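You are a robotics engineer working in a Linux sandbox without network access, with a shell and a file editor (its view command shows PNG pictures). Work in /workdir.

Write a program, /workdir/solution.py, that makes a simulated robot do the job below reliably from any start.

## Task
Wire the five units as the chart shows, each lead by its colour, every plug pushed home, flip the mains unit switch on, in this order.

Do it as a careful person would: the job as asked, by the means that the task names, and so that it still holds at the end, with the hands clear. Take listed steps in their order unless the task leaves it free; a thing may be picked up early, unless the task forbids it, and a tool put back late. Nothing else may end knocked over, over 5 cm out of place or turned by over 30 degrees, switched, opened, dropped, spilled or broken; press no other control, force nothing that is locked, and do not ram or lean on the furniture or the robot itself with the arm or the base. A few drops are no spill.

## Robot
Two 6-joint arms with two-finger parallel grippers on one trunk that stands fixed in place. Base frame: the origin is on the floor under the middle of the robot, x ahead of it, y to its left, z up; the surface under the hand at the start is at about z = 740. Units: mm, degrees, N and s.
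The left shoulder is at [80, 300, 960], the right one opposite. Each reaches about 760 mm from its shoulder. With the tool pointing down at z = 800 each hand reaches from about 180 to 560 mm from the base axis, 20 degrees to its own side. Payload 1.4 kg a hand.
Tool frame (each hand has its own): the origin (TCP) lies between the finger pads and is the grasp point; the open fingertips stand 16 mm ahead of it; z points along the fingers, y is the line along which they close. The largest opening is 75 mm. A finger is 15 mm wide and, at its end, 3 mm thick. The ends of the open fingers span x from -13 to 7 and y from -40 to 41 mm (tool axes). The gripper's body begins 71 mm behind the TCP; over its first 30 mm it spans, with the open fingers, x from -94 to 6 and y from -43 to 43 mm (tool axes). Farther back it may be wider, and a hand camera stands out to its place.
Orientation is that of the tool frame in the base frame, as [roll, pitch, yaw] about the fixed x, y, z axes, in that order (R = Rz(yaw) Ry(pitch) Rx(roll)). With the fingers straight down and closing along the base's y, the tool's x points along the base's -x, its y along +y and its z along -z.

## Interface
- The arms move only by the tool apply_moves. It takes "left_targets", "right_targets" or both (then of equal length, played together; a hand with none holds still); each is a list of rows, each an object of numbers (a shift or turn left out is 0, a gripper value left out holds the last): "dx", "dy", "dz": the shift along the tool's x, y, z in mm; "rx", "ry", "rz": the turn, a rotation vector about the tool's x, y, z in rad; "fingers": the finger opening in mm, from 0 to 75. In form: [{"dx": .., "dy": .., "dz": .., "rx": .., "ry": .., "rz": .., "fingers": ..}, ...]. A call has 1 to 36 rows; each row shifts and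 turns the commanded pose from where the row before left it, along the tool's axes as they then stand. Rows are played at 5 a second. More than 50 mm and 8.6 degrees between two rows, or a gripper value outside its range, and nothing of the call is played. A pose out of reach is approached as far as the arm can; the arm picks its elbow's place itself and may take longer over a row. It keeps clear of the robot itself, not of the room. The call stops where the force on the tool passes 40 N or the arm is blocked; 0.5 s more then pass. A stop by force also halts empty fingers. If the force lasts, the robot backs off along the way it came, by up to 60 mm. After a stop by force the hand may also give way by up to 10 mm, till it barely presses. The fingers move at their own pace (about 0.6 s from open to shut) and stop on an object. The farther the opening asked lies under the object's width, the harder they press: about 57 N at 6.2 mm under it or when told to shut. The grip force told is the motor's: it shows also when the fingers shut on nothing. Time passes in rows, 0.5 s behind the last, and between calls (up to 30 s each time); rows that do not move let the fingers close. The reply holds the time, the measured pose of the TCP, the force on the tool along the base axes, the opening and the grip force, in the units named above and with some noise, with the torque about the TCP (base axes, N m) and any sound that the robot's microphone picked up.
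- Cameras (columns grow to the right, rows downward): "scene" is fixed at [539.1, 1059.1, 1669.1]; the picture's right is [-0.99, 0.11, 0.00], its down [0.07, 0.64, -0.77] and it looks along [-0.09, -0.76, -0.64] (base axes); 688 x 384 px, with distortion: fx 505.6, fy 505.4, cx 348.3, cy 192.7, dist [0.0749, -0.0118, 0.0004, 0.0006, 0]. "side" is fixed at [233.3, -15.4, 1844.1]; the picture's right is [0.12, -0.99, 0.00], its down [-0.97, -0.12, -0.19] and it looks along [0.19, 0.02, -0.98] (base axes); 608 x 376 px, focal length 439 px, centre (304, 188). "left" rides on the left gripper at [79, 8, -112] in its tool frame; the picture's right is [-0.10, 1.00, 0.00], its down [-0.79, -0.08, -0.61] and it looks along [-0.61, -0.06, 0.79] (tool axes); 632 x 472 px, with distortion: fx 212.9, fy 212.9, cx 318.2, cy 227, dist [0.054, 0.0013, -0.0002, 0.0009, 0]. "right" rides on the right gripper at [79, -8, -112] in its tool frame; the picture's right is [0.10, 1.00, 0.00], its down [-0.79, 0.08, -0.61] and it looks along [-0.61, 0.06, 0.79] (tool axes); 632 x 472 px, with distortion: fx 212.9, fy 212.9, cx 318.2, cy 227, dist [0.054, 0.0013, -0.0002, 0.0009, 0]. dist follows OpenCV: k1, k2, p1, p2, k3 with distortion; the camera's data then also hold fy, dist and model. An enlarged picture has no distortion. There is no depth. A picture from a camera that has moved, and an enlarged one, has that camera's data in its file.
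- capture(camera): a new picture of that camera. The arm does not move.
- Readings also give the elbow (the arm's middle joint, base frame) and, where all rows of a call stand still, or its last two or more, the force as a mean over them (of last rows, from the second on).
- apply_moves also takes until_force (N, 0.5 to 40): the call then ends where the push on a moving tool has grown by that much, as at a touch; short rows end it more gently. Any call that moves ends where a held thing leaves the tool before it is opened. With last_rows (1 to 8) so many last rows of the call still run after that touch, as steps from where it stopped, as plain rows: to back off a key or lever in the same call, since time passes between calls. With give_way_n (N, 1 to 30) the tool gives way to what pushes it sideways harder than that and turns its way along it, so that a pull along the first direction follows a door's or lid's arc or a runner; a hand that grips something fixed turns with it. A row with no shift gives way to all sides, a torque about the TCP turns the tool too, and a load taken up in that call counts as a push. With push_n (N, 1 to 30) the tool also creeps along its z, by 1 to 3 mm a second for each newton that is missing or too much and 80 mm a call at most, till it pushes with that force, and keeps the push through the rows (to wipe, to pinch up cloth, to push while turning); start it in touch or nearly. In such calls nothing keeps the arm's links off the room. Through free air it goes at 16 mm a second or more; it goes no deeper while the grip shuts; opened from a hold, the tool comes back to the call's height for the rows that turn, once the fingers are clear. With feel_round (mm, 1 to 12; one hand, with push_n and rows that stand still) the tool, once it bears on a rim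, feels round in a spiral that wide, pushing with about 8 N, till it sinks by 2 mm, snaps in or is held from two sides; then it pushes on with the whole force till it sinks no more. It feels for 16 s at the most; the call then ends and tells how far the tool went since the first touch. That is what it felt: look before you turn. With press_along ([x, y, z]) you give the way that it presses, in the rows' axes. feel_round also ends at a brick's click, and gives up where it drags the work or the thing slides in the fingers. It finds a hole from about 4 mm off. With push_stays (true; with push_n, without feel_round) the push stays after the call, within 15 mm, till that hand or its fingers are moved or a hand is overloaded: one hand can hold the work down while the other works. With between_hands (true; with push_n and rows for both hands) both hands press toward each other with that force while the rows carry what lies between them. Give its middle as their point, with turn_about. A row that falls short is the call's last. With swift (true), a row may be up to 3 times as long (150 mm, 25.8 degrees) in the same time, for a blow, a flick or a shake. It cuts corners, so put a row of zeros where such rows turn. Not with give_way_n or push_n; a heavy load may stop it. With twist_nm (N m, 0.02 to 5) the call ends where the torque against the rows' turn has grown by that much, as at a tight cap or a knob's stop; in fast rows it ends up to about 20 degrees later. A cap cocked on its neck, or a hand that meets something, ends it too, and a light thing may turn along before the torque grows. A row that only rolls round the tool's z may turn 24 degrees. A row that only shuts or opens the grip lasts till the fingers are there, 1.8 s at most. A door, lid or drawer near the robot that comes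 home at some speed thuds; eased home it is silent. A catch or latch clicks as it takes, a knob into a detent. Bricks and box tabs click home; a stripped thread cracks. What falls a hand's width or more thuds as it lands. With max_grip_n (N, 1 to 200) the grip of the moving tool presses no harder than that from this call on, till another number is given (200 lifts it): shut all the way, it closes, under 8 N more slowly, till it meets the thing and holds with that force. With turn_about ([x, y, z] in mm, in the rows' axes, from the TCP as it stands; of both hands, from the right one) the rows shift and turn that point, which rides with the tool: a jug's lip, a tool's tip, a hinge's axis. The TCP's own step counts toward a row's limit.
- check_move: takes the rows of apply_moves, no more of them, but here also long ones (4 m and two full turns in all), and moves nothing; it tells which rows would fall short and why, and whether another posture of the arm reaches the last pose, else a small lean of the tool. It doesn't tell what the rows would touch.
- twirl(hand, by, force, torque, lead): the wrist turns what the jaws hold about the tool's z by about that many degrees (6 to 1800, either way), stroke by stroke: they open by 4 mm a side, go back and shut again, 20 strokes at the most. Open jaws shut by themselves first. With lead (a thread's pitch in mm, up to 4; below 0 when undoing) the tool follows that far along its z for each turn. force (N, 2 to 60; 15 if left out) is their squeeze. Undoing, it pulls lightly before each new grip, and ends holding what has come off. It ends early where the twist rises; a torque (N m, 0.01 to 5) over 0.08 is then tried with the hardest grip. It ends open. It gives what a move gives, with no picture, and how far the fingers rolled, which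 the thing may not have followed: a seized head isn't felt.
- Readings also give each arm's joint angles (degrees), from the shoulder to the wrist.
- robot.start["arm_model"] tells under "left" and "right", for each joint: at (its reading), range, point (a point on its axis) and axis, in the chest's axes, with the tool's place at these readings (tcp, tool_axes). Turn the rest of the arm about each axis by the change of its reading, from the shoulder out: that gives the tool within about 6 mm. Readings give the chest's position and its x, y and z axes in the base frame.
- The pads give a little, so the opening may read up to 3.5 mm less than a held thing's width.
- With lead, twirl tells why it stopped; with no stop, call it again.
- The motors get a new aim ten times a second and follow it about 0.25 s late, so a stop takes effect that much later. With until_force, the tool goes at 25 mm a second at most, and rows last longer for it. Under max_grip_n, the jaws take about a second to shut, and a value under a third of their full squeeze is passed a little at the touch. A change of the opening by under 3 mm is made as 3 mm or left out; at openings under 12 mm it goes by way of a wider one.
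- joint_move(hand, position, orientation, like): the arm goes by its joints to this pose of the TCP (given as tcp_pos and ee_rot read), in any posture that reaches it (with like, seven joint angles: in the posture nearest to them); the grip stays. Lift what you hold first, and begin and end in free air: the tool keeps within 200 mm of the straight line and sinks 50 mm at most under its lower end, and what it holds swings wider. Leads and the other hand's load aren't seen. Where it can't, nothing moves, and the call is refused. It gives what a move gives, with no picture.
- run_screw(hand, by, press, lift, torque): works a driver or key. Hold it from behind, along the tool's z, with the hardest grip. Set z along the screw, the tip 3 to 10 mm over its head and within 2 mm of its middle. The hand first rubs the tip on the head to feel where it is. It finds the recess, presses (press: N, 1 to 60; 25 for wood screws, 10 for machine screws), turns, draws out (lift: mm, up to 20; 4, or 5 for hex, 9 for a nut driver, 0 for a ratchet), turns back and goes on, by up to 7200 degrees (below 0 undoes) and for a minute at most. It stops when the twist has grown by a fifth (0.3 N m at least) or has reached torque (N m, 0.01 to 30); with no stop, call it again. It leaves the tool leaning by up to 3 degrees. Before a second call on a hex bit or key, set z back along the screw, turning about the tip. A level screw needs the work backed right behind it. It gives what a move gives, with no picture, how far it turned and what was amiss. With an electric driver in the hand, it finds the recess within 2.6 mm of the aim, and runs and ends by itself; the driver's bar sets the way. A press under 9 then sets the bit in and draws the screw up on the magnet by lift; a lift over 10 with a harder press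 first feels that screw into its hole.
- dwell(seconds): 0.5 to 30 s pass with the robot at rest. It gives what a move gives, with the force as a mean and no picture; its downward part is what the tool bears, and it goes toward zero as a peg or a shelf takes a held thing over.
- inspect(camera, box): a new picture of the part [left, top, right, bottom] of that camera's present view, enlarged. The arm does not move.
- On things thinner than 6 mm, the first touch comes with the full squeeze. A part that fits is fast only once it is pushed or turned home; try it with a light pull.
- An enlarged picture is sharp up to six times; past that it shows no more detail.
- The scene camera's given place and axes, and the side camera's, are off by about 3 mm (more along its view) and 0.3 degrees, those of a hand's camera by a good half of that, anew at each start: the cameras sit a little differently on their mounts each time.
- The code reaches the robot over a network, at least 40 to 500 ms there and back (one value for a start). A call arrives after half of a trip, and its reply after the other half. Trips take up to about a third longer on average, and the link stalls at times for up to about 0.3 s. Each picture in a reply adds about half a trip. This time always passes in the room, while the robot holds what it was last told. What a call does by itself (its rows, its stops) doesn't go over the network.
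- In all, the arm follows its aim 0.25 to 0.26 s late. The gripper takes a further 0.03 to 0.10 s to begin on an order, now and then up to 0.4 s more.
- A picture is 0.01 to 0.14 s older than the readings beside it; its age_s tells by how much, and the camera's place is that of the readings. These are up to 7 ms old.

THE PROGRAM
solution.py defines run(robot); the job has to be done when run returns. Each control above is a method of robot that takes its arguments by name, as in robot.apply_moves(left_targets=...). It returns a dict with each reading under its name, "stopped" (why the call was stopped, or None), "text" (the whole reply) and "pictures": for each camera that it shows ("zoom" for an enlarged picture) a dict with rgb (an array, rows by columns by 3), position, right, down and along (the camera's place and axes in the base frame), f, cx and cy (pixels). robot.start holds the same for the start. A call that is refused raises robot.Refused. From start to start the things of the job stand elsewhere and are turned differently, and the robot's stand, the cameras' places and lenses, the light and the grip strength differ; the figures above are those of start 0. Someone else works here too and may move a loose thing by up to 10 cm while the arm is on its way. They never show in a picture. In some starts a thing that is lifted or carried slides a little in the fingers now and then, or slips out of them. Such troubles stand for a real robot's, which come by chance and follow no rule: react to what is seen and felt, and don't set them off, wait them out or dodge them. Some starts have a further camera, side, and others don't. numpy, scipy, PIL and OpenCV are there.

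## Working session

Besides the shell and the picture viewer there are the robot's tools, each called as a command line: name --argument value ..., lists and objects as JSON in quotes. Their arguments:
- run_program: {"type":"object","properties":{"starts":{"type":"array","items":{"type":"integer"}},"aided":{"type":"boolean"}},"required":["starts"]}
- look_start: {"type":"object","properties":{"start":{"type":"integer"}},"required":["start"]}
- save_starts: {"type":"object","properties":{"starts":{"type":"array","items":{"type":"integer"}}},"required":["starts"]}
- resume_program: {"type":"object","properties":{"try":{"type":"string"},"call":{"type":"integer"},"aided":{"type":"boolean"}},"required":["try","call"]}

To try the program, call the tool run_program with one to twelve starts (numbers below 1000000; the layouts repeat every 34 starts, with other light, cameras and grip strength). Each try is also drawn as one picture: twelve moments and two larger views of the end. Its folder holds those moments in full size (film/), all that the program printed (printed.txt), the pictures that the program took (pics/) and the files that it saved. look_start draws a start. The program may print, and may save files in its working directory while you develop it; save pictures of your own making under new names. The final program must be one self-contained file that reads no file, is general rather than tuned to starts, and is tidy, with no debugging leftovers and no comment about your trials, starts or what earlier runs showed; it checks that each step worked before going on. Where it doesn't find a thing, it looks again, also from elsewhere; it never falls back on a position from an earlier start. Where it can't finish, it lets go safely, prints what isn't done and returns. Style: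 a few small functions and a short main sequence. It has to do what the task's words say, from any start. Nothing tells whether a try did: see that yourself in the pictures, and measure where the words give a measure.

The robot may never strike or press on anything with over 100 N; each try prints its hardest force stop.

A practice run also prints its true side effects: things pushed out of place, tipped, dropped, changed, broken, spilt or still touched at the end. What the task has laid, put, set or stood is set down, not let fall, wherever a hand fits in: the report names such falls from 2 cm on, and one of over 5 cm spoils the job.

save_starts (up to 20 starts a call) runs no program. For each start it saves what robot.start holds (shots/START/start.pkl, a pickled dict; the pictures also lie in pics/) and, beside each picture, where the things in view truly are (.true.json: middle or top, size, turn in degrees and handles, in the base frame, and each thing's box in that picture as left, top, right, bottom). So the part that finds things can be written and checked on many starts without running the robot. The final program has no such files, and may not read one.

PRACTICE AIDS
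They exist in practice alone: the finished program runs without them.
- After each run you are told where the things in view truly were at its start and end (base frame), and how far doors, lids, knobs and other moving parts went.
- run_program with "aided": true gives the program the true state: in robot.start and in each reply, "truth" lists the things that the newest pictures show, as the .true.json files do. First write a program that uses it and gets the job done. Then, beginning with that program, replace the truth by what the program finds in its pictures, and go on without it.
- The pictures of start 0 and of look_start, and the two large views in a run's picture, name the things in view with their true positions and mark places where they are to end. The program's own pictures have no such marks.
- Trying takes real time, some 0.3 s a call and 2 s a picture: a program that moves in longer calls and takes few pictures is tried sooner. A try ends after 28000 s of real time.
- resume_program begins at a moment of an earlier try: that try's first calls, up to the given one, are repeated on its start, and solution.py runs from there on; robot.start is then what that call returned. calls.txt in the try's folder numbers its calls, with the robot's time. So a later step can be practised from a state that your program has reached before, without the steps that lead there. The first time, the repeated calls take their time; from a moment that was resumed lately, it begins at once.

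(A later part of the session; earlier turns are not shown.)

run_program --starts '[112,113,114,115,116,117,118,119,120,121,122,123]' --aided false

```text
start 112: the program ran to its end; ended at 1041 s after 511 calls; force stops 0; side effects: none; picture: runs/030_start112/film.png
truly, at the start (base frame, mm): yellow lead middle [394.0, 181.0, 744.0]; yellow plug middle [381.0, 294.0, 747.0], turned 7.0 degrees; yellow plug middle [408.0, 68.0, 747.0], turned -173.0 degrees; green lead middle [383.0, -46.0, 744.0]; green plug middle [373.0, 84.0, 747.0], turned 4.0 degrees; green plug middle [392.0, -177.0, 747.0], turned -176.0 degrees; white lead middle [338.0, 300.0, 743.0]; white plug middle [353.0, 434.0, 747.0], turned -7.0 degrees; white plug middle [322.0, 166.0, 747.0], turned 173.0 degrees; red lead middle [331.0, -146.0, 743.0]; red plug middle [341.0, -11.0, 747.0], turned -5.0 degrees; red plug middle [320.0, -280.0, 747.0], turned 175.0 degrees; blue lead middle [236.0, 95.0, 743.0]; blue plug middle [204.0, 271.0, 747.0], turned 10.0 degrees; blue plug middle [267.0, -80.0, 747.0], turned -170.0 degrees; mains unit switch middle [523.0, 49.0, 828.0], slid to 0.0 (shut 0.0, open 18.0)
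truly, at the end (base frame, mm): yellow lead middle [406.0, 267.0, 774.0]; yellow plug middle [467.0, 320.0, 780.0], turned -90.0 degrees; yellow plug middle [467.0, 234.0, 780.0], turned -90.0 degrees; green lead middle [403.0, -193.0, 776.0]; green plug middle [475.0, -154.0, 780.0], turned -90.0 degrees; green plug middle [475.0, -255.0, 780.0], turned -90.0 degrees; white lead middle [439.0, 112.0, 792.0]; white plug middle [465.0, 64.0, 780.0], turned -91.0 degrees; white plug middle [464.0, 189.0, 780.0], turned -94.0 degrees; red lead middle [397.0, -38.0, 770.0]; red plug middle [465.0, 16.0, 780.0], turned -90.0 degrees; red plug middle [464.0, -110.0, 780.0], turned -90.0 degrees; blue lead middle [386.0, 33.0, 770.0]; blue plug middle [466.0, 146.0, 781.0], turned -90.0 degrees; blue plug middle [466.0, -66.0, 780.0], turned -91.0 degrees; mains unit switch middle [523.0, 31.0, 828.0], slid to 18.0 (shut 0.0, open 18.0)
truly, parts that move: mains unit switch slides from 0 (shut) to 18 (open) mm: 0 at the start, 0 to 18 on the way, 18 at the end
All plugs are home and the switch is on.

start 113: the program ran to its end; ended at 942 s after 531 calls; force stops 0; side effects: none; picture: runs/030_start113/film.png
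truly, at the start (base frame, mm): yellow lead middle [389.0, 161.0, 749.0]; yellow plug middle [338.0, 264.0, 747.0], turned -153.0 degrees; yellow plug middle [430.0, 55.0, 747.0], turned 21.0 degrees; green lead middle [467.0, -180.0, 744.0]; green plug middle [484.0, -51.0, 747.0], turned -8.0 degrees; green plug middle [450.0, -310.0, 747.0], turned 172.0 degrees; white lead middle [407.0, 232.0, 743.0]; white plug middle [440.0, 362.0, 747.0], turned -13.0 degrees; white plug middle [378.0, 101.0, 747.0], turned 171.0 degrees; red lead middle [278.0, -67.0, 743.0]; red plug middle [298.0, 66.0, 747.0], turned -9.0 degrees; red plug middle [258.0, -200.0, 747.0], turned 171.0 degrees; blue lead middle [322.0, 3.0, 743.0]; blue plug middle [312.0, 181.0, 747.0], turned 3.0 degrees; blue plug middle [332.0, -175.0, 747.0], turned -177.0 degrees; mains unit switch middle [573.0, 49.0, 828.0], slid to 0.0 (shut 0.0, open 18.0)
truly, at the end (base frame, mm): yellow lead middle [452.0, 280.0, 776.0]; yellow plug middle [517.0, 320.0, 780.0], turned 90.0 degrees; yellow plug middle [517.0, 234.0, 780.0], turned 90.0 degrees; green lead middle [453.0, -194.0, 772.0]; green plug middle [525.0, -154.0, 780.0], turned -90.0 degrees; green plug middle [525.0, -255.0, 780.0], turned -90.0 degrees; white lead middle [446.0, 121.0, 769.0]; white plug middle [515.0, 190.0, 780.0], turned -90.0 degrees; white plug middle [515.0, 64.0, 780.0], turned -90.0 degrees; red lead middle [448.0, -36.0, 773.0]; red plug middle [514.0, 16.0, 779.0], turned -90.0 degrees; red plug middle [514.0, -110.0, 781.0], turned -91.0 degrees; blue lead middle [437.0, 31.0, 769.0]; blue plug middle [516.0, 146.0, 780.0], turned -89.0 degrees; blue plug middle [516.0, -66.0, 780.0], turned -90.0 degrees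; mains unit switch middle [573.0, 31.0, 828.0], slid to 18.0 (shut 0.0, open 18.0)
truly, parts that move: mains unit switch slides from 0 (shut) to 18 (open) mm: 0 at the start, 0 to 18 on the way, 18 at the end
white lead: the plug was not seen to lie well in the fingers
All plugs are home and the switch is on.

start 114: the program ran to its end; ended at 888 s after 512 calls; force stops 0; side effects: none; picture: runs/030_start114/film.png
truly, at the start (base frame, mm): yellow lead middle [409.0, 177.0, 744.0]; yellow plug middle [426.0, 289.0, 747.0], turned -9.0 degrees; yellow plug middle [392.0, 65.0, 747.0], turned 171.0 degrees; green lead middle [427.0, -184.0, 744.0]; green plug middle [420.0, -53.0, 747.0], turned 3.0 degrees; green plug middle [433.0, -315.0, 747.0], turned -177.0 degrees; white lead middle [336.0, 168.0, 743.0]; white plug middle [323.0, 302.0, 747.0], turned 6.0 degrees; white plug middle [350.0, 34.0, 747.0], turned -174.0 degrees; red lead middle [351.0, -187.0, 743.0]; red plug middle [342.0, -53.0, 747.0], turned 4.0 degrees; red plug middle [360.0, -321.0, 747.0], turned -176.0 degrees; blue lead middle [298.0, 49.0, 743.0]; blue plug middle [298.0, 227.0, 747.0], turned 0.0 degrees; blue plug middle [297.0, -129.0, 747.0], turned 180.0 degrees; mains unit switch middle [523.0, 49.0, 828.0], slid to 0.0 (shut 0.0, open 18.0)
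truly, at the end (base frame, mm): yellow lead middle [405.0, 269.0, 773.0]; yellow plug middle [467.0, 320.0, 780.0], turned -90.0 degrees; yellow plug middle [467.0, 234.0, 780.0], turned -90.0 degrees; green lead middle [401.0, -197.0, 771.0]; green plug middle [475.0, -154.0, 780.0], turned -90.0 degrees; green plug middle [475.0, -255.0, 780.0], turned -90.0 degrees; white lead middle [397.0, 118.0, 769.0]; white plug middle [465.0, 190.0, 780.0], turned -89.0 degrees; white plug middle [465.0, 64.0, 780.0], turned -90.0 degrees; red lead middle [396.0, -41.0, 768.0]; red plug middle [464.0, 16.0, 779.0], turned -90.0 degrees; red plug middle [465.0, -110.0, 780.0], turned -90.0 degrees; blue lead middle [386.0, 33.0, 769.0]; blue plug middle [466.0, 146.0, 780.0], turned -90.0 degrees; blue plug middle [466.0, -66.0, 780.0], turned -91.0 degrees; mains unit switch middle [523.0, 31.0, 828.0], slid to 18.0 (shut 0.0, open 18.0)
truly, parts that move: mains unit switch slides from 0 (shut) to 18 (open) mm: 0 at the start, 0 to 18 on the way, 18 at the end
white lead: no plug where one was seen
white lead: the fingers did not close on the plug
All plugs are home and the switch is on.

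start 115: the program ran to its end; ended at 1560 s after 949 calls; force stops 1, the hardest at 41 N; side effects: none; picture: runs/030_start115/film.png
truly, at the start (base frame, mm): yellow lead middle [385.0, 164.0, 744.0]; yellow plug middle [380.0, 277.0, 747.0], turned 3.0 degrees; yellow plug middle [390.0, 50.0, 747.0], turned -177.0 degrees; green lead middle [429.0, -245.0, 744.0]; green plug middle [436.0, -115.0, 747.0], turned -3.0 degrees; green plug middle [423.0, -376.0, 747.0], turned 177.0 degrees; white lead middle [389.0, 228.0, 749.0]; white plug middle [344.0, 353.0, 747.0], turned 19.0 degrees; white plug middle [430.0, 98.0, 747.0], turned -161.0 degrees; red lead middle [236.0, -170.0, 743.0]; red plug middle [213.0, -37.0, 747.0], turned 10.0 degrees; red plug middle [258.0, -302.0, 747.0], turned -170.0 degrees; blue lead middle [284.0, 15.0, 743.0]; blue plug middle [266.0, 193.0, 747.0], turned 6.0 degrees; blue plug middle [301.0, -162.0, 747.0], turned -174.0 degrees; mains unit switch middle [523.0, -1.0, 828.0], slid to 0.0 (shut 0.0, open 18.0)
truly, at the end (base frame, mm): yellow lead middle [435.0, 201.0, 772.0]; yellow plug middle [467.0, 269.0, 780.0], turned -88.0 degrees; yellow plug middle [466.0, 184.0, 780.0], turned -90.0 degrees; green lead middle [402.0, -245.0, 772.0]; green plug middle [475.0, -204.0, 780.0], turned -90.0 degrees; green plug middle [475.0, -305.0, 780.0], turned -90.0 degrees; white lead middle [443.0, 103.0, 770.0]; white plug middle [465.0, 140.0, 780.0], turned -89.0 degrees; white plug middle [464.0, 15.0, 780.0], turned -93.0 degrees; red lead middle [395.0, -91.0, 772.0]; red plug middle [465.0, -34.0, 780.0], turned -90.0 degrees; red plug middle [464.0, -160.0, 780.0], turned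 -90.0 degrees; blue lead middle [388.0, -15.0, 760.0]; blue plug middle [466.0, 96.0, 780.0], turned -89.0 degrees; blue plug middle [466.0, -116.0, 780.0], turned -90.0 degrees; mains unit switch middle [523.0, -19.0, 828.0], slid to 18.0 (shut 0.0, open 18.0)
truly, parts that move: mains unit switch slides from 0 (shut) to 18 (open) mm: 0 at the start, 0 to 18 on the way, 18 at the end
yellow lead: the plug was not seen to lie well in the fingers
KEY socket: the fingers did not close on the plug
yellow lead: the plug was not seen to lie well in the fingers
white lead: the plug was held back on its way
white lead: no plug where one was seen
white lead: no plug where one was seen
white lead: no plug where one was seen
white lead: no plug where one was seen
white lead: the fingers did not close on the plug
All plugs are home and the switch is on.

start 116: the program ran to its end; ended at 1407 s after 1284 calls; force stops 1, the hardest at 41 N; side effects: blue lead b on the floor; gift tray was pushed out of place; blue lead a is still touched; picture: runs/030_start116/film.png
truly, at the start (base frame, mm): yellow lead middle [468.0, 50.0, 744.0]; yellow plug middle [465.0, 164.0, 747.0], turned 2.0 degrees; yellow plug middle [472.0, -63.0, 747.0], turned -178.0 degrees; green lead middle [469.0, -316.0, 744.0]; green plug middle [452.0, -185.0, 747.0], turned 17.0 degrees; green plug middle [492.0, -446.0, 747.0], turned -174.0 degrees; white lead middle [368.0, 84.0, 743.0]; white plug middle [349.0, 217.0, 747.0], turned 8.0 degrees; white plug middle [387.0, -50.0, 747.0], turned -172.0 degrees; red lead middle [435.0, -345.0, 743.0]; red plug middle [388.0, -218.0, 747.0], turned 20.0 degrees; red plug middle [482.0, -471.0, 747.0], turned -160.0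 degrees; blue lead middle [310.0, -132.0, 743.0]; blue plug middle [276.0, 42.0, 747.0], turned 11.0 degrees; blue plug middle [343.0, -308.0, 747.0], turned -169.0 degrees; mains unit switch middle [573.0, -51.0, 828.0], slid to 0.0 (shut 0.0, open 18.0)
truly, at the end (base frame, mm): yellow lead middle [456.0, 166.0, 776.0]; yellow plug middle [517.0, 220.0, 780.0], turned -90.0 degrees; yellow plug middle [517.0, 134.0, 780.0], turned -90.0 degrees; green lead middle [453.0, -303.0, 770.0]; green plug middle [525.0, -254.0, 780.0], turned -90.0 degrees; green plug middle [525.0, -355.0, 780.0], turned -90.0 degrees; white lead middle [446.0, 18.0, 772.0]; white plug middle [514.0, 89.0, 780.0], turned -87.0 degrees; white plug middle [515.0, -36.0, 780.0], turned -90.0 degrees; red lead middle [447.0, -144.0, 775.0]; red plug middle [515.0, -84.0, 780.0], turned -90.0 degrees; red plug middle [515.0, -210.0, 780.0], turned -159.0 degrees; blue lead middle [210.0, -53.0, 70.0]; blue plug middle [74.0, -85.0, 149.0], turned -171.0 degrees; blue plug middle [284.0, -134.0, 9.0], turned -8.0 degrees; mains unit switch middle [573.0, -51.0, 828.0], slid to 0.0 (shut 0.0, open 18.0)
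truly, parts that move: mains unit switch slides from 0 (shut) to 18 (open) mm: 0 at the start, 0 to 0 on the way, 0 at the end
red lead: the fingers did not close on the plug
blue lead: the fingers did not close on the plug
blue lead: the fingers did not close on the plug
Not done: no plug is home in PULSE, STEP, and the switch is left off.

start 117: the program ran to its end; ended at 1274 s after 743 calls; force stops 1, the hardest at 52 N; side effects: none; picture: runs/030_start117/film.png
truly, at the start (base frame, mm): yellow lead middle [372.0, 219.0, 744.0]; yellow plug middle [374.0, 332.0, 747.0], turned -1.0 degrees; yellow plug middle [371.0, 105.0, 747.0], turned 179.0 degrees; green lead middle [416.0, -117.0, 744.0]; green plug middle [407.0, 13.0, 747.0], turned 4.0 degrees; green plug middle [426.0, -248.0, 747.0], turned -176.0 degrees; white lead middle [314.0, 166.0, 743.0]; white plug middle [332.0, 299.0, 747.0], turned -8.0 degrees; white plug middle [295.0, 33.0, 747.0], turned 172.0 degrees; red lead middle [310.0, -191.0, 743.0]; red plug middle [340.0, -60.0, 747.0], turned -13.0 degrees; red plug middle [280.0, -322.0, 747.0], turned 167.0 degrees; blue lead middle [255.0, 85.0, 743.0]; blue plug middle [279.0, 262.0, 747.0], turned -8.0 degrees; blue plug middle [230.0, -91.0, 747.0], turned 172.0 degrees; mains unit switch middle [523.0, 49.0, 828.0], slid to 0.0 (shut 0.0, open 18.0)
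truly, at the end (base frame, mm): yellow lead middle [404.0, 271.0, 771.0]; yellow plug middle [467.0, 320.0, 780.0], turned -90.0 degrees; yellow plug middle [467.0, 234.0, 780.0], turned -90.0 degrees; green lead middle [401.0, -197.0, 780.0]; green plug middle [475.0, -154.0, 780.0], turned -90.0 degrees; green plug middle [475.0, -255.0, 780.0], turned -90.0 degrees; white lead middle [444.0, 125.0, 764.0]; white plug middle [464.0, 190.0, 779.0], turned 113.0 degrees; white plug middle [465.0, 64.0, 780.0], turned 77.0 degrees; red lead middle [408.0, -36.0, 765.0]; red plug middle [464.0, 16.0, 780.0], turned -164.0 degrees; red plug middle [465.0, -110.0, 780.0], turned 90.0 degrees; blue lead middle [385.0, 36.0, 765.0]; blue plug middle [466.0, 146.0, 780.0], turned -89.0 degrees; blue plug middle [466.0, -65.0, 780.0], turned -92.0 degrees; mains unit switch middle [523.0, 31.0, 828.0], slid to 18.0 (shut 0.0, open 18.0)
truly, parts that move: mains unit switch slides from 0 (shut) to 18 (open) mm: 0 at the start, 0 to 18 on the way, 18 at the end
white lead: the fingers did not close on the plug
white lead: the fingers did not close on the plug
white lead: the fingers did not close on the plug
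white lead: the fingers did not close on the plug
red lead: the plug was held back on its way
white lead: the fingers did not close on the plug
white lead: the fingers did not close on the plug
white lead: the fingers did not close on the plug
white lead: the fingers did not close on the plug
white lead: the fingers did not close on the plug
white lead: the fingers did not close on the plug
All plugs are home and the switch is on.

start 118: the program ran to its end; ended at 859 s after 456 calls; force stops 0; side effects: none; picture: runs/030_start118/film.png
truly, at the start (base frame, mm): yellow lead middle [452.0, 214.0, 744.0]; yellow plug middle [450.0, 328.0, 747.0], turned 1.0 degrees; yellow plug middle [454.0, 100.0, 747.0], turned -179.0 degrees; green lead middle [458.0, -136.0, 744.0]; green plug middle [451.0, -5.0, 747.0], turned 3.0 degrees; green plug middle [465.0, -267.0, 747.0], turned -177.0 degrees; white lead middle [366.0, 225.0, 743.0]; white plug middle [364.0, 359.0, 747.0], turned 1.0 degrees; white plug middle [368.0, 90.0, 747.0], turned -179.0 degrees; red lead middle [393.0, -221.0, 743.0]; red plug middle [364.0, -89.0, 747.0], turned 13.0 degrees; red plug middle [422.0, -352.0, 747.0], turned -167.0 degrees; blue lead middle [302.0, -25.0, 743.0]; blue plug middle [332.0, 151.0, 747.0], turned -10.0 degrees; blue plug middle [272.0, -201.0, 747.0], turned 170.0 degrees; mains unit switch middle [573.0, 49.0, 828.0], slid to 0.0 (shut 0.0, open 18.0)
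truly, at the end (base frame, mm): yellow lead middle [456.0, 267.0, 774.0]; yellow plug middle [517.0, 320.0, 780.0], turned -90.0 degrees; yellow plug middle [517.0, 234.0, 780.0], turned -90.0 degrees; green lead middle [451.0, -197.0, 772.0]; green plug middle [525.0, -154.0, 780.0], turned -90.0 degrees; green plug middle [525.0, -255.0, 780.0], turned -90.0 degrees; white lead middle [449.0, 117.0, 770.0]; white plug middle [515.0, 190.0, 780.0], turned -91.0 degrees; white plug middle [515.0, 64.0, 780.0], turned -89.0 degrees; red lead middle [446.0, -40.0, 770.0]; red plug middle [515.0, 16.0, 780.0], turned -90.0 degrees; red plug middle [515.0, -110.0, 780.0], turned -90.0 degrees; blue lead middle [437.0, 31.0, 771.0]; blue plug middle [516.0, 146.0, 781.0], turned -89.0 degrees; blue plug middle [516.0, -66.0, 780.0], turned -91.0 degrees; mains unit switch middle [573.0, 31.0, 828.0], slid to 18.0 (shut 0.0, open 18.0)
truly, parts that move: mains unit switch slides from 0 (shut) to 18 (open) mm: 0 at the start, 0 to 18 on the way, 18 at the end
All plugs are home and the switch is on.

start 119: the program ran to its end; ended at 883 s after 523 calls; force stops 0; side effects: none; picture: runs/030_start119/film.png
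truly, at the start (base frame, mm): yellow lead middle [445.0, 256.0, 744.0]; yellow plug middle [478.0, 364.0, 747.0], turned -17.0 degrees; yellow plug middle [412.0, 147.0, 747.0], turned 163.0 degrees; green lead middle [418.0, -63.0, 744.0]; green plug middle [418.0, 68.0, 747.0], turned 0.0 degrees; green plug middle [419.0, -194.0, 747.0], turned -180.0 degrees; white lead middle [410.0, 112.0, 749.0]; white plug middle [385.0, 246.0, 747.0], turned 13.0 degrees; white plug middle [447.0, -16.0, 747.0], turned -167.0 degrees; red lead middle [328.0, -98.0, 743.0]; red plug middle [365.0, 31.0, 747.0], turned -12.0 degrees; red plug middle [274.0, -220.0, 747.0], turned 153.0 degrees; blue lead middle [327.0, -44.0, 744.0]; blue plug middle [323.0, 135.0, 747.0], turned -1.0 degrees; blue plug middle [341.0, -221.0, 747.0], turned -174.0 degrees; mains unit switch middle [573.0, 49.0, 828.0], slid to 0.0 (shut 0.0, open 18.0)
truly, at the end (base frame, mm): yellow lead middle [456.0, 267.0, 773.0]; yellow plug middle [517.0, 320.0, 780.0], turned -90.0 degrees; yellow plug middle [517.0, 234.0, 780.0], turned -90.0 degrees; green lead middle [451.0, -198.0, 772.0]; green plug middle [525.0, -154.0, 780.0], turned -90.0 degrees; green plug middle [525.0, -255.0, 780.0], turned -90.0 degrees; white lead middle [446.0, 122.0, 771.0]; white plug middle [515.0, 190.0, 780.0], turned -90.0 degrees; white plug middle [515.0, 64.0, 780.0], turned -91.0 degrees; red lead middle [448.0, -36.0, 773.0]; red plug middle [514.0, 16.0, 779.0], turned -90.0 degrees; red plug middle [515.0, -110.0, 780.0], turned -90.0 degrees; blue lead middle [436.0, 32.0, 771.0]; blue plug middle [516.0, 146.0, 780.0], turned -89.0 degrees; blue plug middle [516.0, -66.0, 780.0], turned -90.0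 degrees; mains unit switch middle [573.0, 31.0, 828.0], slid to 18.0 (shut 0.0, open 18.0)
truly, parts that move: mains unit switch slides from 0 (shut) to 18 (open) mm: 0 at the start, 0 to 18 on the way, 18 at the end
All plugs are home and the switch is on.

start 120: the program ran to its end; ended at 911 s after 552 calls; force stops 0; side effects: none; picture: runs/030_start120/film.png
truly, at the start (base frame, mm): yellow lead middle [392.0, 243.0, 744.0]; yellow plug middle [384.0, 356.0, 747.0], turned 2.0 degrees; yellow plug middle [392.0, 129.0, 747.0], turned -178.0 degrees; green lead middle [439.0, -229.0, 746.0]; green plug middle [392.0, -107.0, 747.0], turned 27.0 degrees; green plug middle [509.0, -341.0, 747.0], turned -153.0 degrees; white lead middle [371.0, 100.0, 743.0]; white plug middle [378.0, 235.0, 747.0], turned -3.0 degrees; white plug middle [364.0, -34.0, 747.0], turned 177.0 degrees; red lead middle [416.0, -115.0, 743.0]; red plug middle [409.0, 19.0, 747.0], turned 3.0 degrees; red plug middle [423.0, -249.0, 747.0], turned -177.0 degrees; blue lead middle [256.0, 114.0, 743.0]; blue plug middle [232.0, 290.0, 747.0], turned 8.0 degrees; blue plug middle [280.0, -63.0, 747.0], turned -172.0 degrees; mains unit switch middle [523.0, 49.0, 828.0], slid to 0.0 (shut 0.0, open 18.0)
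truly, at the end (base frame, mm): yellow lead middle [405.0, 269.0, 774.0]; yellow plug middle [467.0, 320.0, 780.0], turned -90.0 degrees; yellow plug middle [467.0, 234.0, 780.0], turned -90.0 degrees; green lead middle [400.0, -207.0, 774.0]; green plug middle [475.0, -154.0, 780.0], turned -89.0 degrees; green plug middle [475.0, -255.0, 780.0], turned -90.0 degrees; white lead middle [397.0, 119.0, 770.0]; white plug middle [465.0, 190.0, 780.0], turned -90.0 degrees; white plug middle [465.0, 64.0, 780.0], turned -90.0 degrees; red lead middle [412.0, -27.0, 776.0]; red plug middle [463.0, 16.0, 779.0], turned -90.0 degrees; red plug middle [464.0, -110.0, 780.0], turned -90.0 degrees; blue lead middle [386.0, 34.0, 770.0]; blue plug middle [466.0, 146.0, 780.0], turned -90.0 degrees; blue plug middle [466.0, -66.0, 780.0], turned -91.0 degrees; mains unit switch middle [523.0, 31.0, 828.0], slid to 18.0 (shut 0.0, open 18.0)
truly, parts that move: mains unit switch slides from 0 (shut) to 18 (open) mm: 0 at the start, 0 to 18 on the way, 18 at the end
white lead: the plug was held back on its way
All plugs are home and the switch is on.

start 121: the program ran to its end; ended at 732 s after 432 calls; force stops 0; side effects: none; picture: runs/030_start121/film.png
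truly, at the start (base frame, mm): yellow lead middle [474.0, 239.0, 744.0]; yellow plug middle [478.0, 353.0, 747.0], turned -2.0 degrees; yellow plug middle [471.0, 126.0, 747.0], turned 178.0 degrees; green lead middle [456.0, -144.0, 744.0]; green plug middle [464.0, -13.0, 747.0], turned -4.0 degrees; green plug middle [448.0, -275.0, 747.0], turned 176.0 degrees; white lead middle [396.0, 225.0, 743.0]; white plug middle [430.0, 355.0, 747.0], turned -14.0 degrees; white plug middle [363.0, 94.0, 747.0], turned 166.0 degrees; red lead middle [383.0, -157.0, 743.0]; red plug middle [365.0, -24.0, 747.0], turned 7.0 degrees; red plug middle [400.0, -291.0, 747.0], turned -173.0 degrees; blue lead middle [328.0, -89.0, 743.0]; blue plug middle [324.0, 89.0, 747.0], turned 1.0 degrees; blue plug middle [330.0, -267.0, 747.0], turned -179.0 degrees; mains unit switch middle [573.0, 49.0, 828.0], slid to 0.0 (shut 0.0, open 18.0)
truly, at the end (base frame, mm): yellow lead middle [454.0, 270.0, 772.0]; yellow plug middle [517.0, 320.0, 780.0], turned -90.0 degrees; yellow plug middle [517.0, 234.0, 780.0], turned -90.0 degrees; green lead middle [453.0, -193.0, 776.0]; green plug middle [525.0, -154.0, 780.0], turned -90.0 degrees; green plug middle [525.0, -255.0, 780.0], turned -90.0 degrees; white lead middle [446.0, 122.0, 769.0]; white plug middle [514.0, 190.0, 780.0], turned -90.0 degrees; white plug middle [514.0, 64.0, 779.0], turned -90.0 degrees; red lead middle [446.0, -40.0, 770.0]; red plug middle [515.0, 16.0, 780.0], turned -90.0 degrees; red plug middle [515.0, -110.0, 780.0], turned -90.0 degrees; blue lead middle [438.0, 30.0, 771.0]; blue plug middle [516.0, 146.0, 781.0], turned -90.0 degrees; blue plug middle [516.0, -66.0, 780.0], turned -91.0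 degrees; mains unit switch middle [573.0, 31.0, 828.0], slid to 18.0 (shut 0.0, open 18.0)
truly, parts that move: mains unit switch slides from 0 (shut) to 18 (open) mm: 0 at the start, 0 to 18 on the way, 18 at the end
All plugs are home and the switch is on.

start 122: the program ran to its end; ended at 952 s after 497 calls; force stops 0; side effects: none; picture: runs/030_start122/film.png
truly, at the start (base frame, mm): yellow lead middle [340.0, -30.0, 744.0]; yellow plug middle [388.0, 73.0, 747.0], turned -25.0 degrees; yellow plug middle [293.0, -133.0, 747.0], turned 155.0 degrees; green lead middle [381.0, -288.0, 744.0]; green plug middle [390.0, -157.0, 747.0], turned -4.0 degrees; green plug middle [372.0, -418.0, 747.0], turned 176.0 degrees; white lead middle [383.0, 22.0, 751.0]; white plug middle [343.0, 151.0, 747.0], turned 20.0 degrees; white plug middle [433.0, -103.0, 747.0], turned -160.0 degrees; red lead middle [372.0, -152.0, 743.0]; red plug middle [390.0, -19.0, 747.0], turned -8.0 degrees; red plug middle [354.0, -286.0, 747.0], turned 172.0 degrees; blue lead middle [253.0, 12.0, 743.0]; blue plug middle [297.0, 184.0, 747.0], turned -15.0 degrees; blue plug middle [207.0, -161.0, 747.0], turned 165.0 degrees; mains unit switch middle [523.0, -51.0, 828.0], slid to 0.0 (shut 0.0, open 18.0)
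truly, at the end (base frame, mm): yellow lead middle [403.0, 171.0, 773.0]; yellow plug middle [467.0, 220.0, 780.0], turned -90.0 degrees; yellow plug middle [467.0, 134.0, 780.0], turned -90.0 degrees; green lead middle [401.0, -297.0, 771.0]; green plug middle [475.0, -254.0, 780.0], turned -90.0 degrees; green plug middle [475.0, -355.0, 780.0], turned -90.0 degrees; white lead middle [427.0, 50.0, 792.0]; white plug middle [464.0, 91.0, 780.0], turned -92.0 degrees; white plug middle [464.0, -35.0, 780.0], turned -94.0 degrees; red lead middle [400.0, -136.0, 770.0]; red plug middle [465.0, -84.0, 780.0], turned -90.0 degrees; red plug middle [465.0, -210.0, 780.0], turned -90.0 degrees; blue lead middle [386.0, -67.0, 768.0]; blue plug middle [466.0, 46.0, 780.0], turned -89.0 degrees; blue plug middle [466.0, -166.0, 780.0], turned -90.0 degrees; mains unit switch middle [523.0, -69.0, 828.0], slid to 18.0 (shut 0.0, open 18.0)
truly, parts that move: mains unit switch slides from 0 (shut) to 18 (open) mm: 0 at the start, 0 to 18 on the way, 18 at the end
yellow lead: the plug was not seen to lie well in the fingers
All plugs are home and the switch is on.

start 123: the program ran to its end; ended at 956 s after 548 calls; force stops 0; side effects: none; picture: runs/030_start123/film.png
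truly, at the start (base frame, mm): yellow lead middle [419.0, 139.0, 744.0]; yellow plug middle [408.0, 252.0, 747.0], turned 6.0 degrees; yellow plug middle [430.0, 26.0, 747.0], turned -174.0 degrees; green lead middle [442.0, -284.0, 743.0]; green plug middle [424.0, -156.0, 747.0], turned 11.0 degrees; green plug middle [473.0, -413.0, 747.0], turned -169.0 degrees; white lead middle [351.0, 216.0, 743.0]; white plug middle [359.0, 350.0, 747.0], turned -3.0 degrees; white plug middle [343.0, 82.0, 747.0], turned 177.0 degrees; red lead middle [236.0, -128.0, 743.0]; red plug middle [245.0, 7.0, 747.0], turned -4.0 degrees; red plug middle [227.0, -262.0, 747.0], turned 176.0 degrees; blue lead middle [284.0, -7.0, 743.0]; blue plug middle [278.0, 171.0, 747.0], turned 2.0 degrees; blue plug middle [290.0, -185.0, 747.0], turned -178.0 degrees; mains unit switch middle [523.0, -1.0, 828.0], slid to 0.0 (shut 0.0, open 18.0)
truly, at the end (base frame, mm): yellow lead middle [405.0, 217.0, 776.0]; yellow plug middle [467.0, 270.0, 780.0], turned -91.0 degrees; yellow plug middle [467.0, 184.0, 780.0], turned -90.0 degrees; green lead middle [401.0, -249.0, 771.0]; green plug middle [475.0, -204.0, 780.0], turned -90.0 degrees; green plug middle [475.0, -305.0, 780.0], turned -90.0 degrees; white lead middle [397.0, 68.0, 769.0]; white plug middle [464.0, 140.0, 780.0], turned -90.0 degrees; white plug middle [465.0, 14.0, 780.0], turned -90.0 degrees; red lead middle [397.0, -88.0, 773.0]; red plug middle [465.0, -34.0, 780.0], turned -90.0 degrees; red plug middle [464.0, -160.0, 781.0], turned -90.0 degrees; blue lead middle [385.0, -13.0, 766.0]; blue plug middle [466.0, 96.0, 780.0], turned -90.0 degrees; blue plug middle [466.0, -116.0, 780.0], turned -91.0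 degrees; mains unit switch middle [523.0, -19.0, 828.0], slid to 18.0 (shut 0.0, open 18.0)
truly, parts that move: mains unit switch slides from 0 (shut) to 18 (open) mm: 0 at the start, 0 to 18 on the way, 18 at the end
All plugs are home and the switch is on.
```

```bash
cd /workdir && md5sum solution.py w/final.py && ls runs | tail -15 && ls runs/030_start116 | head && cat runs/030_start116/printed.txt && wc -l runs/030_start116/calls.txt && ls runs/030_start116/pics | wc -l
```

```text
60e4d0a31a498be869aa11d6b8ae13d0  solution.py
60e4d0a31a498be869aa11d6b8ae13d0  w/final.py
028_start99
029_start100
029_start106
030_start112
030_start113
030_start114
030_start115
030_start116
030_start117
030_start118
030_start119
030_start120
030_start121
030_start122
030_start123
calls.txt
film
film.png
pics
printed.txt
solution.py
red lead: the fingers did not close on the plug
blue lead: the fingers did not close on the plug
blue lead: the fingers did not close on the plug
Not done: no plug is home in PULSE, STEP, and the switch is left off.
1284 runs/030_start116/calls.txt
1328
```

View /workdir/runs/030_start116/film.png

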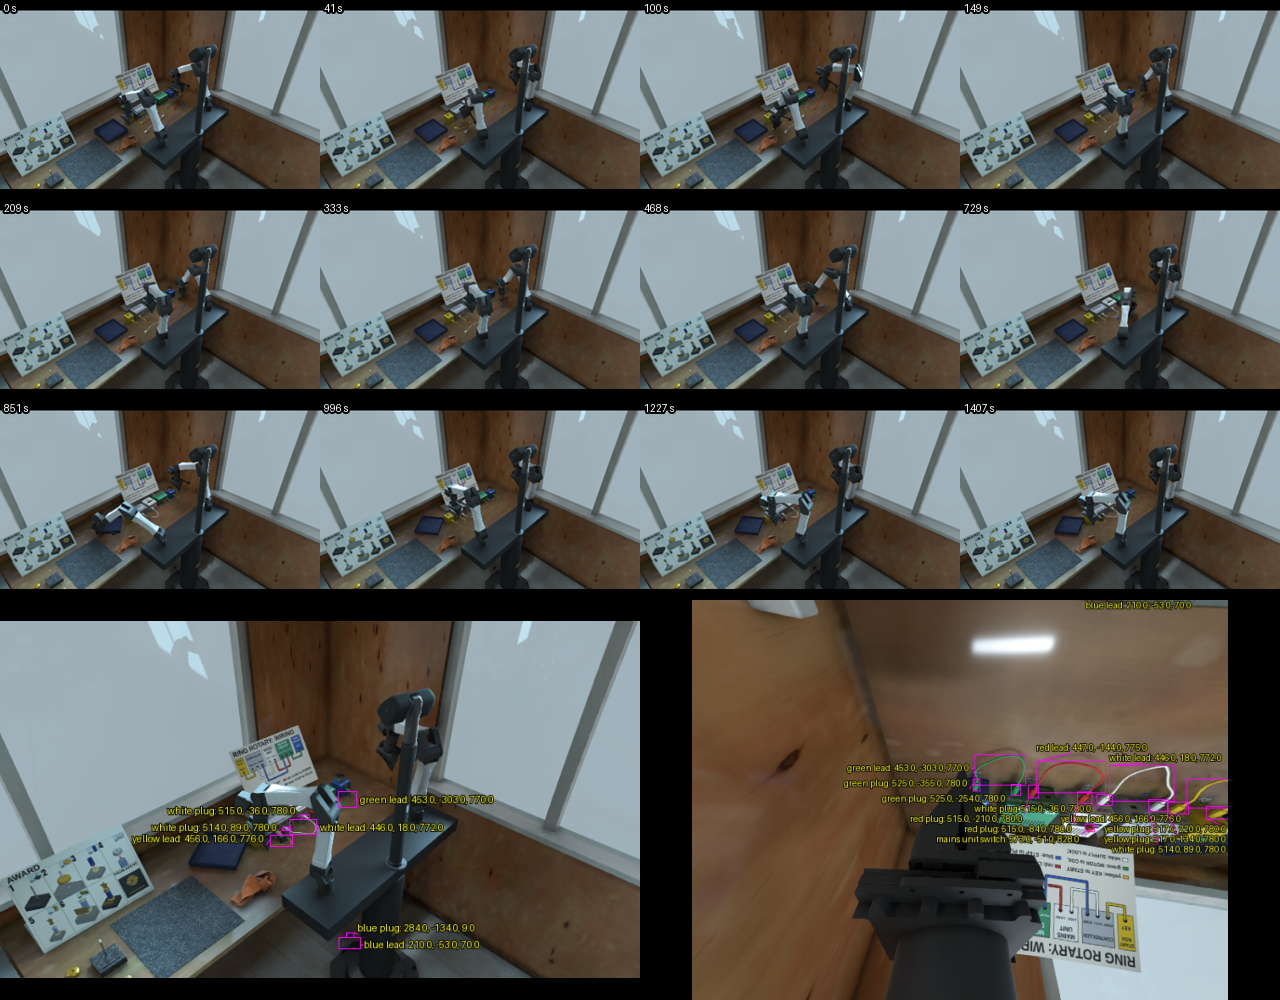

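```bash
cd /workdir && ls runs/030_start116/pics | grep png | sed 's/.*_//' | sort | uniq -c; ls runs/030_start116/pics | grep -E 'side|scene' | grep png | tr '\n' ' '; echo; head -30 runs/030_start116/calls.txt | cut -c1-200
```

```text
    153 left.png
    157 right.png
      1 scene.png
      1 side.png
    352 zoom.png
000_scene.png 000_side.png 
1 1.2 s joint_move
2 2.6 s apply_moves
3 2.7 s capture
4 2.8 s inspect
5 4.0 s joint_move
6 5.4 s apply_moves
7 5.5 s capture
8 5.6 s inspect
9 8.2 s joint_move
10 8.2 s capture
11 8.3 s inspect
12 10.2 s joint_move
13 10.3 s capture
14 10.4 s inspect
15 12.6 s joint_move
16 12.6 s capture
17 12.7 s inspect
18 14.8 s joint_move
19 14.9 s capture
20 15.0 s inspect
21 17.4 s joint_move
22 18.7 s joint_move
23 22.9 s apply_moves
24 22.9 s inspect
25 27.5 s apply_moves
26 27.6 s inspect
27 31.4 s apply_moves
28 32.4 s apply_moves
29 32.4 s inspect
30 35.0 s apply_moves
```

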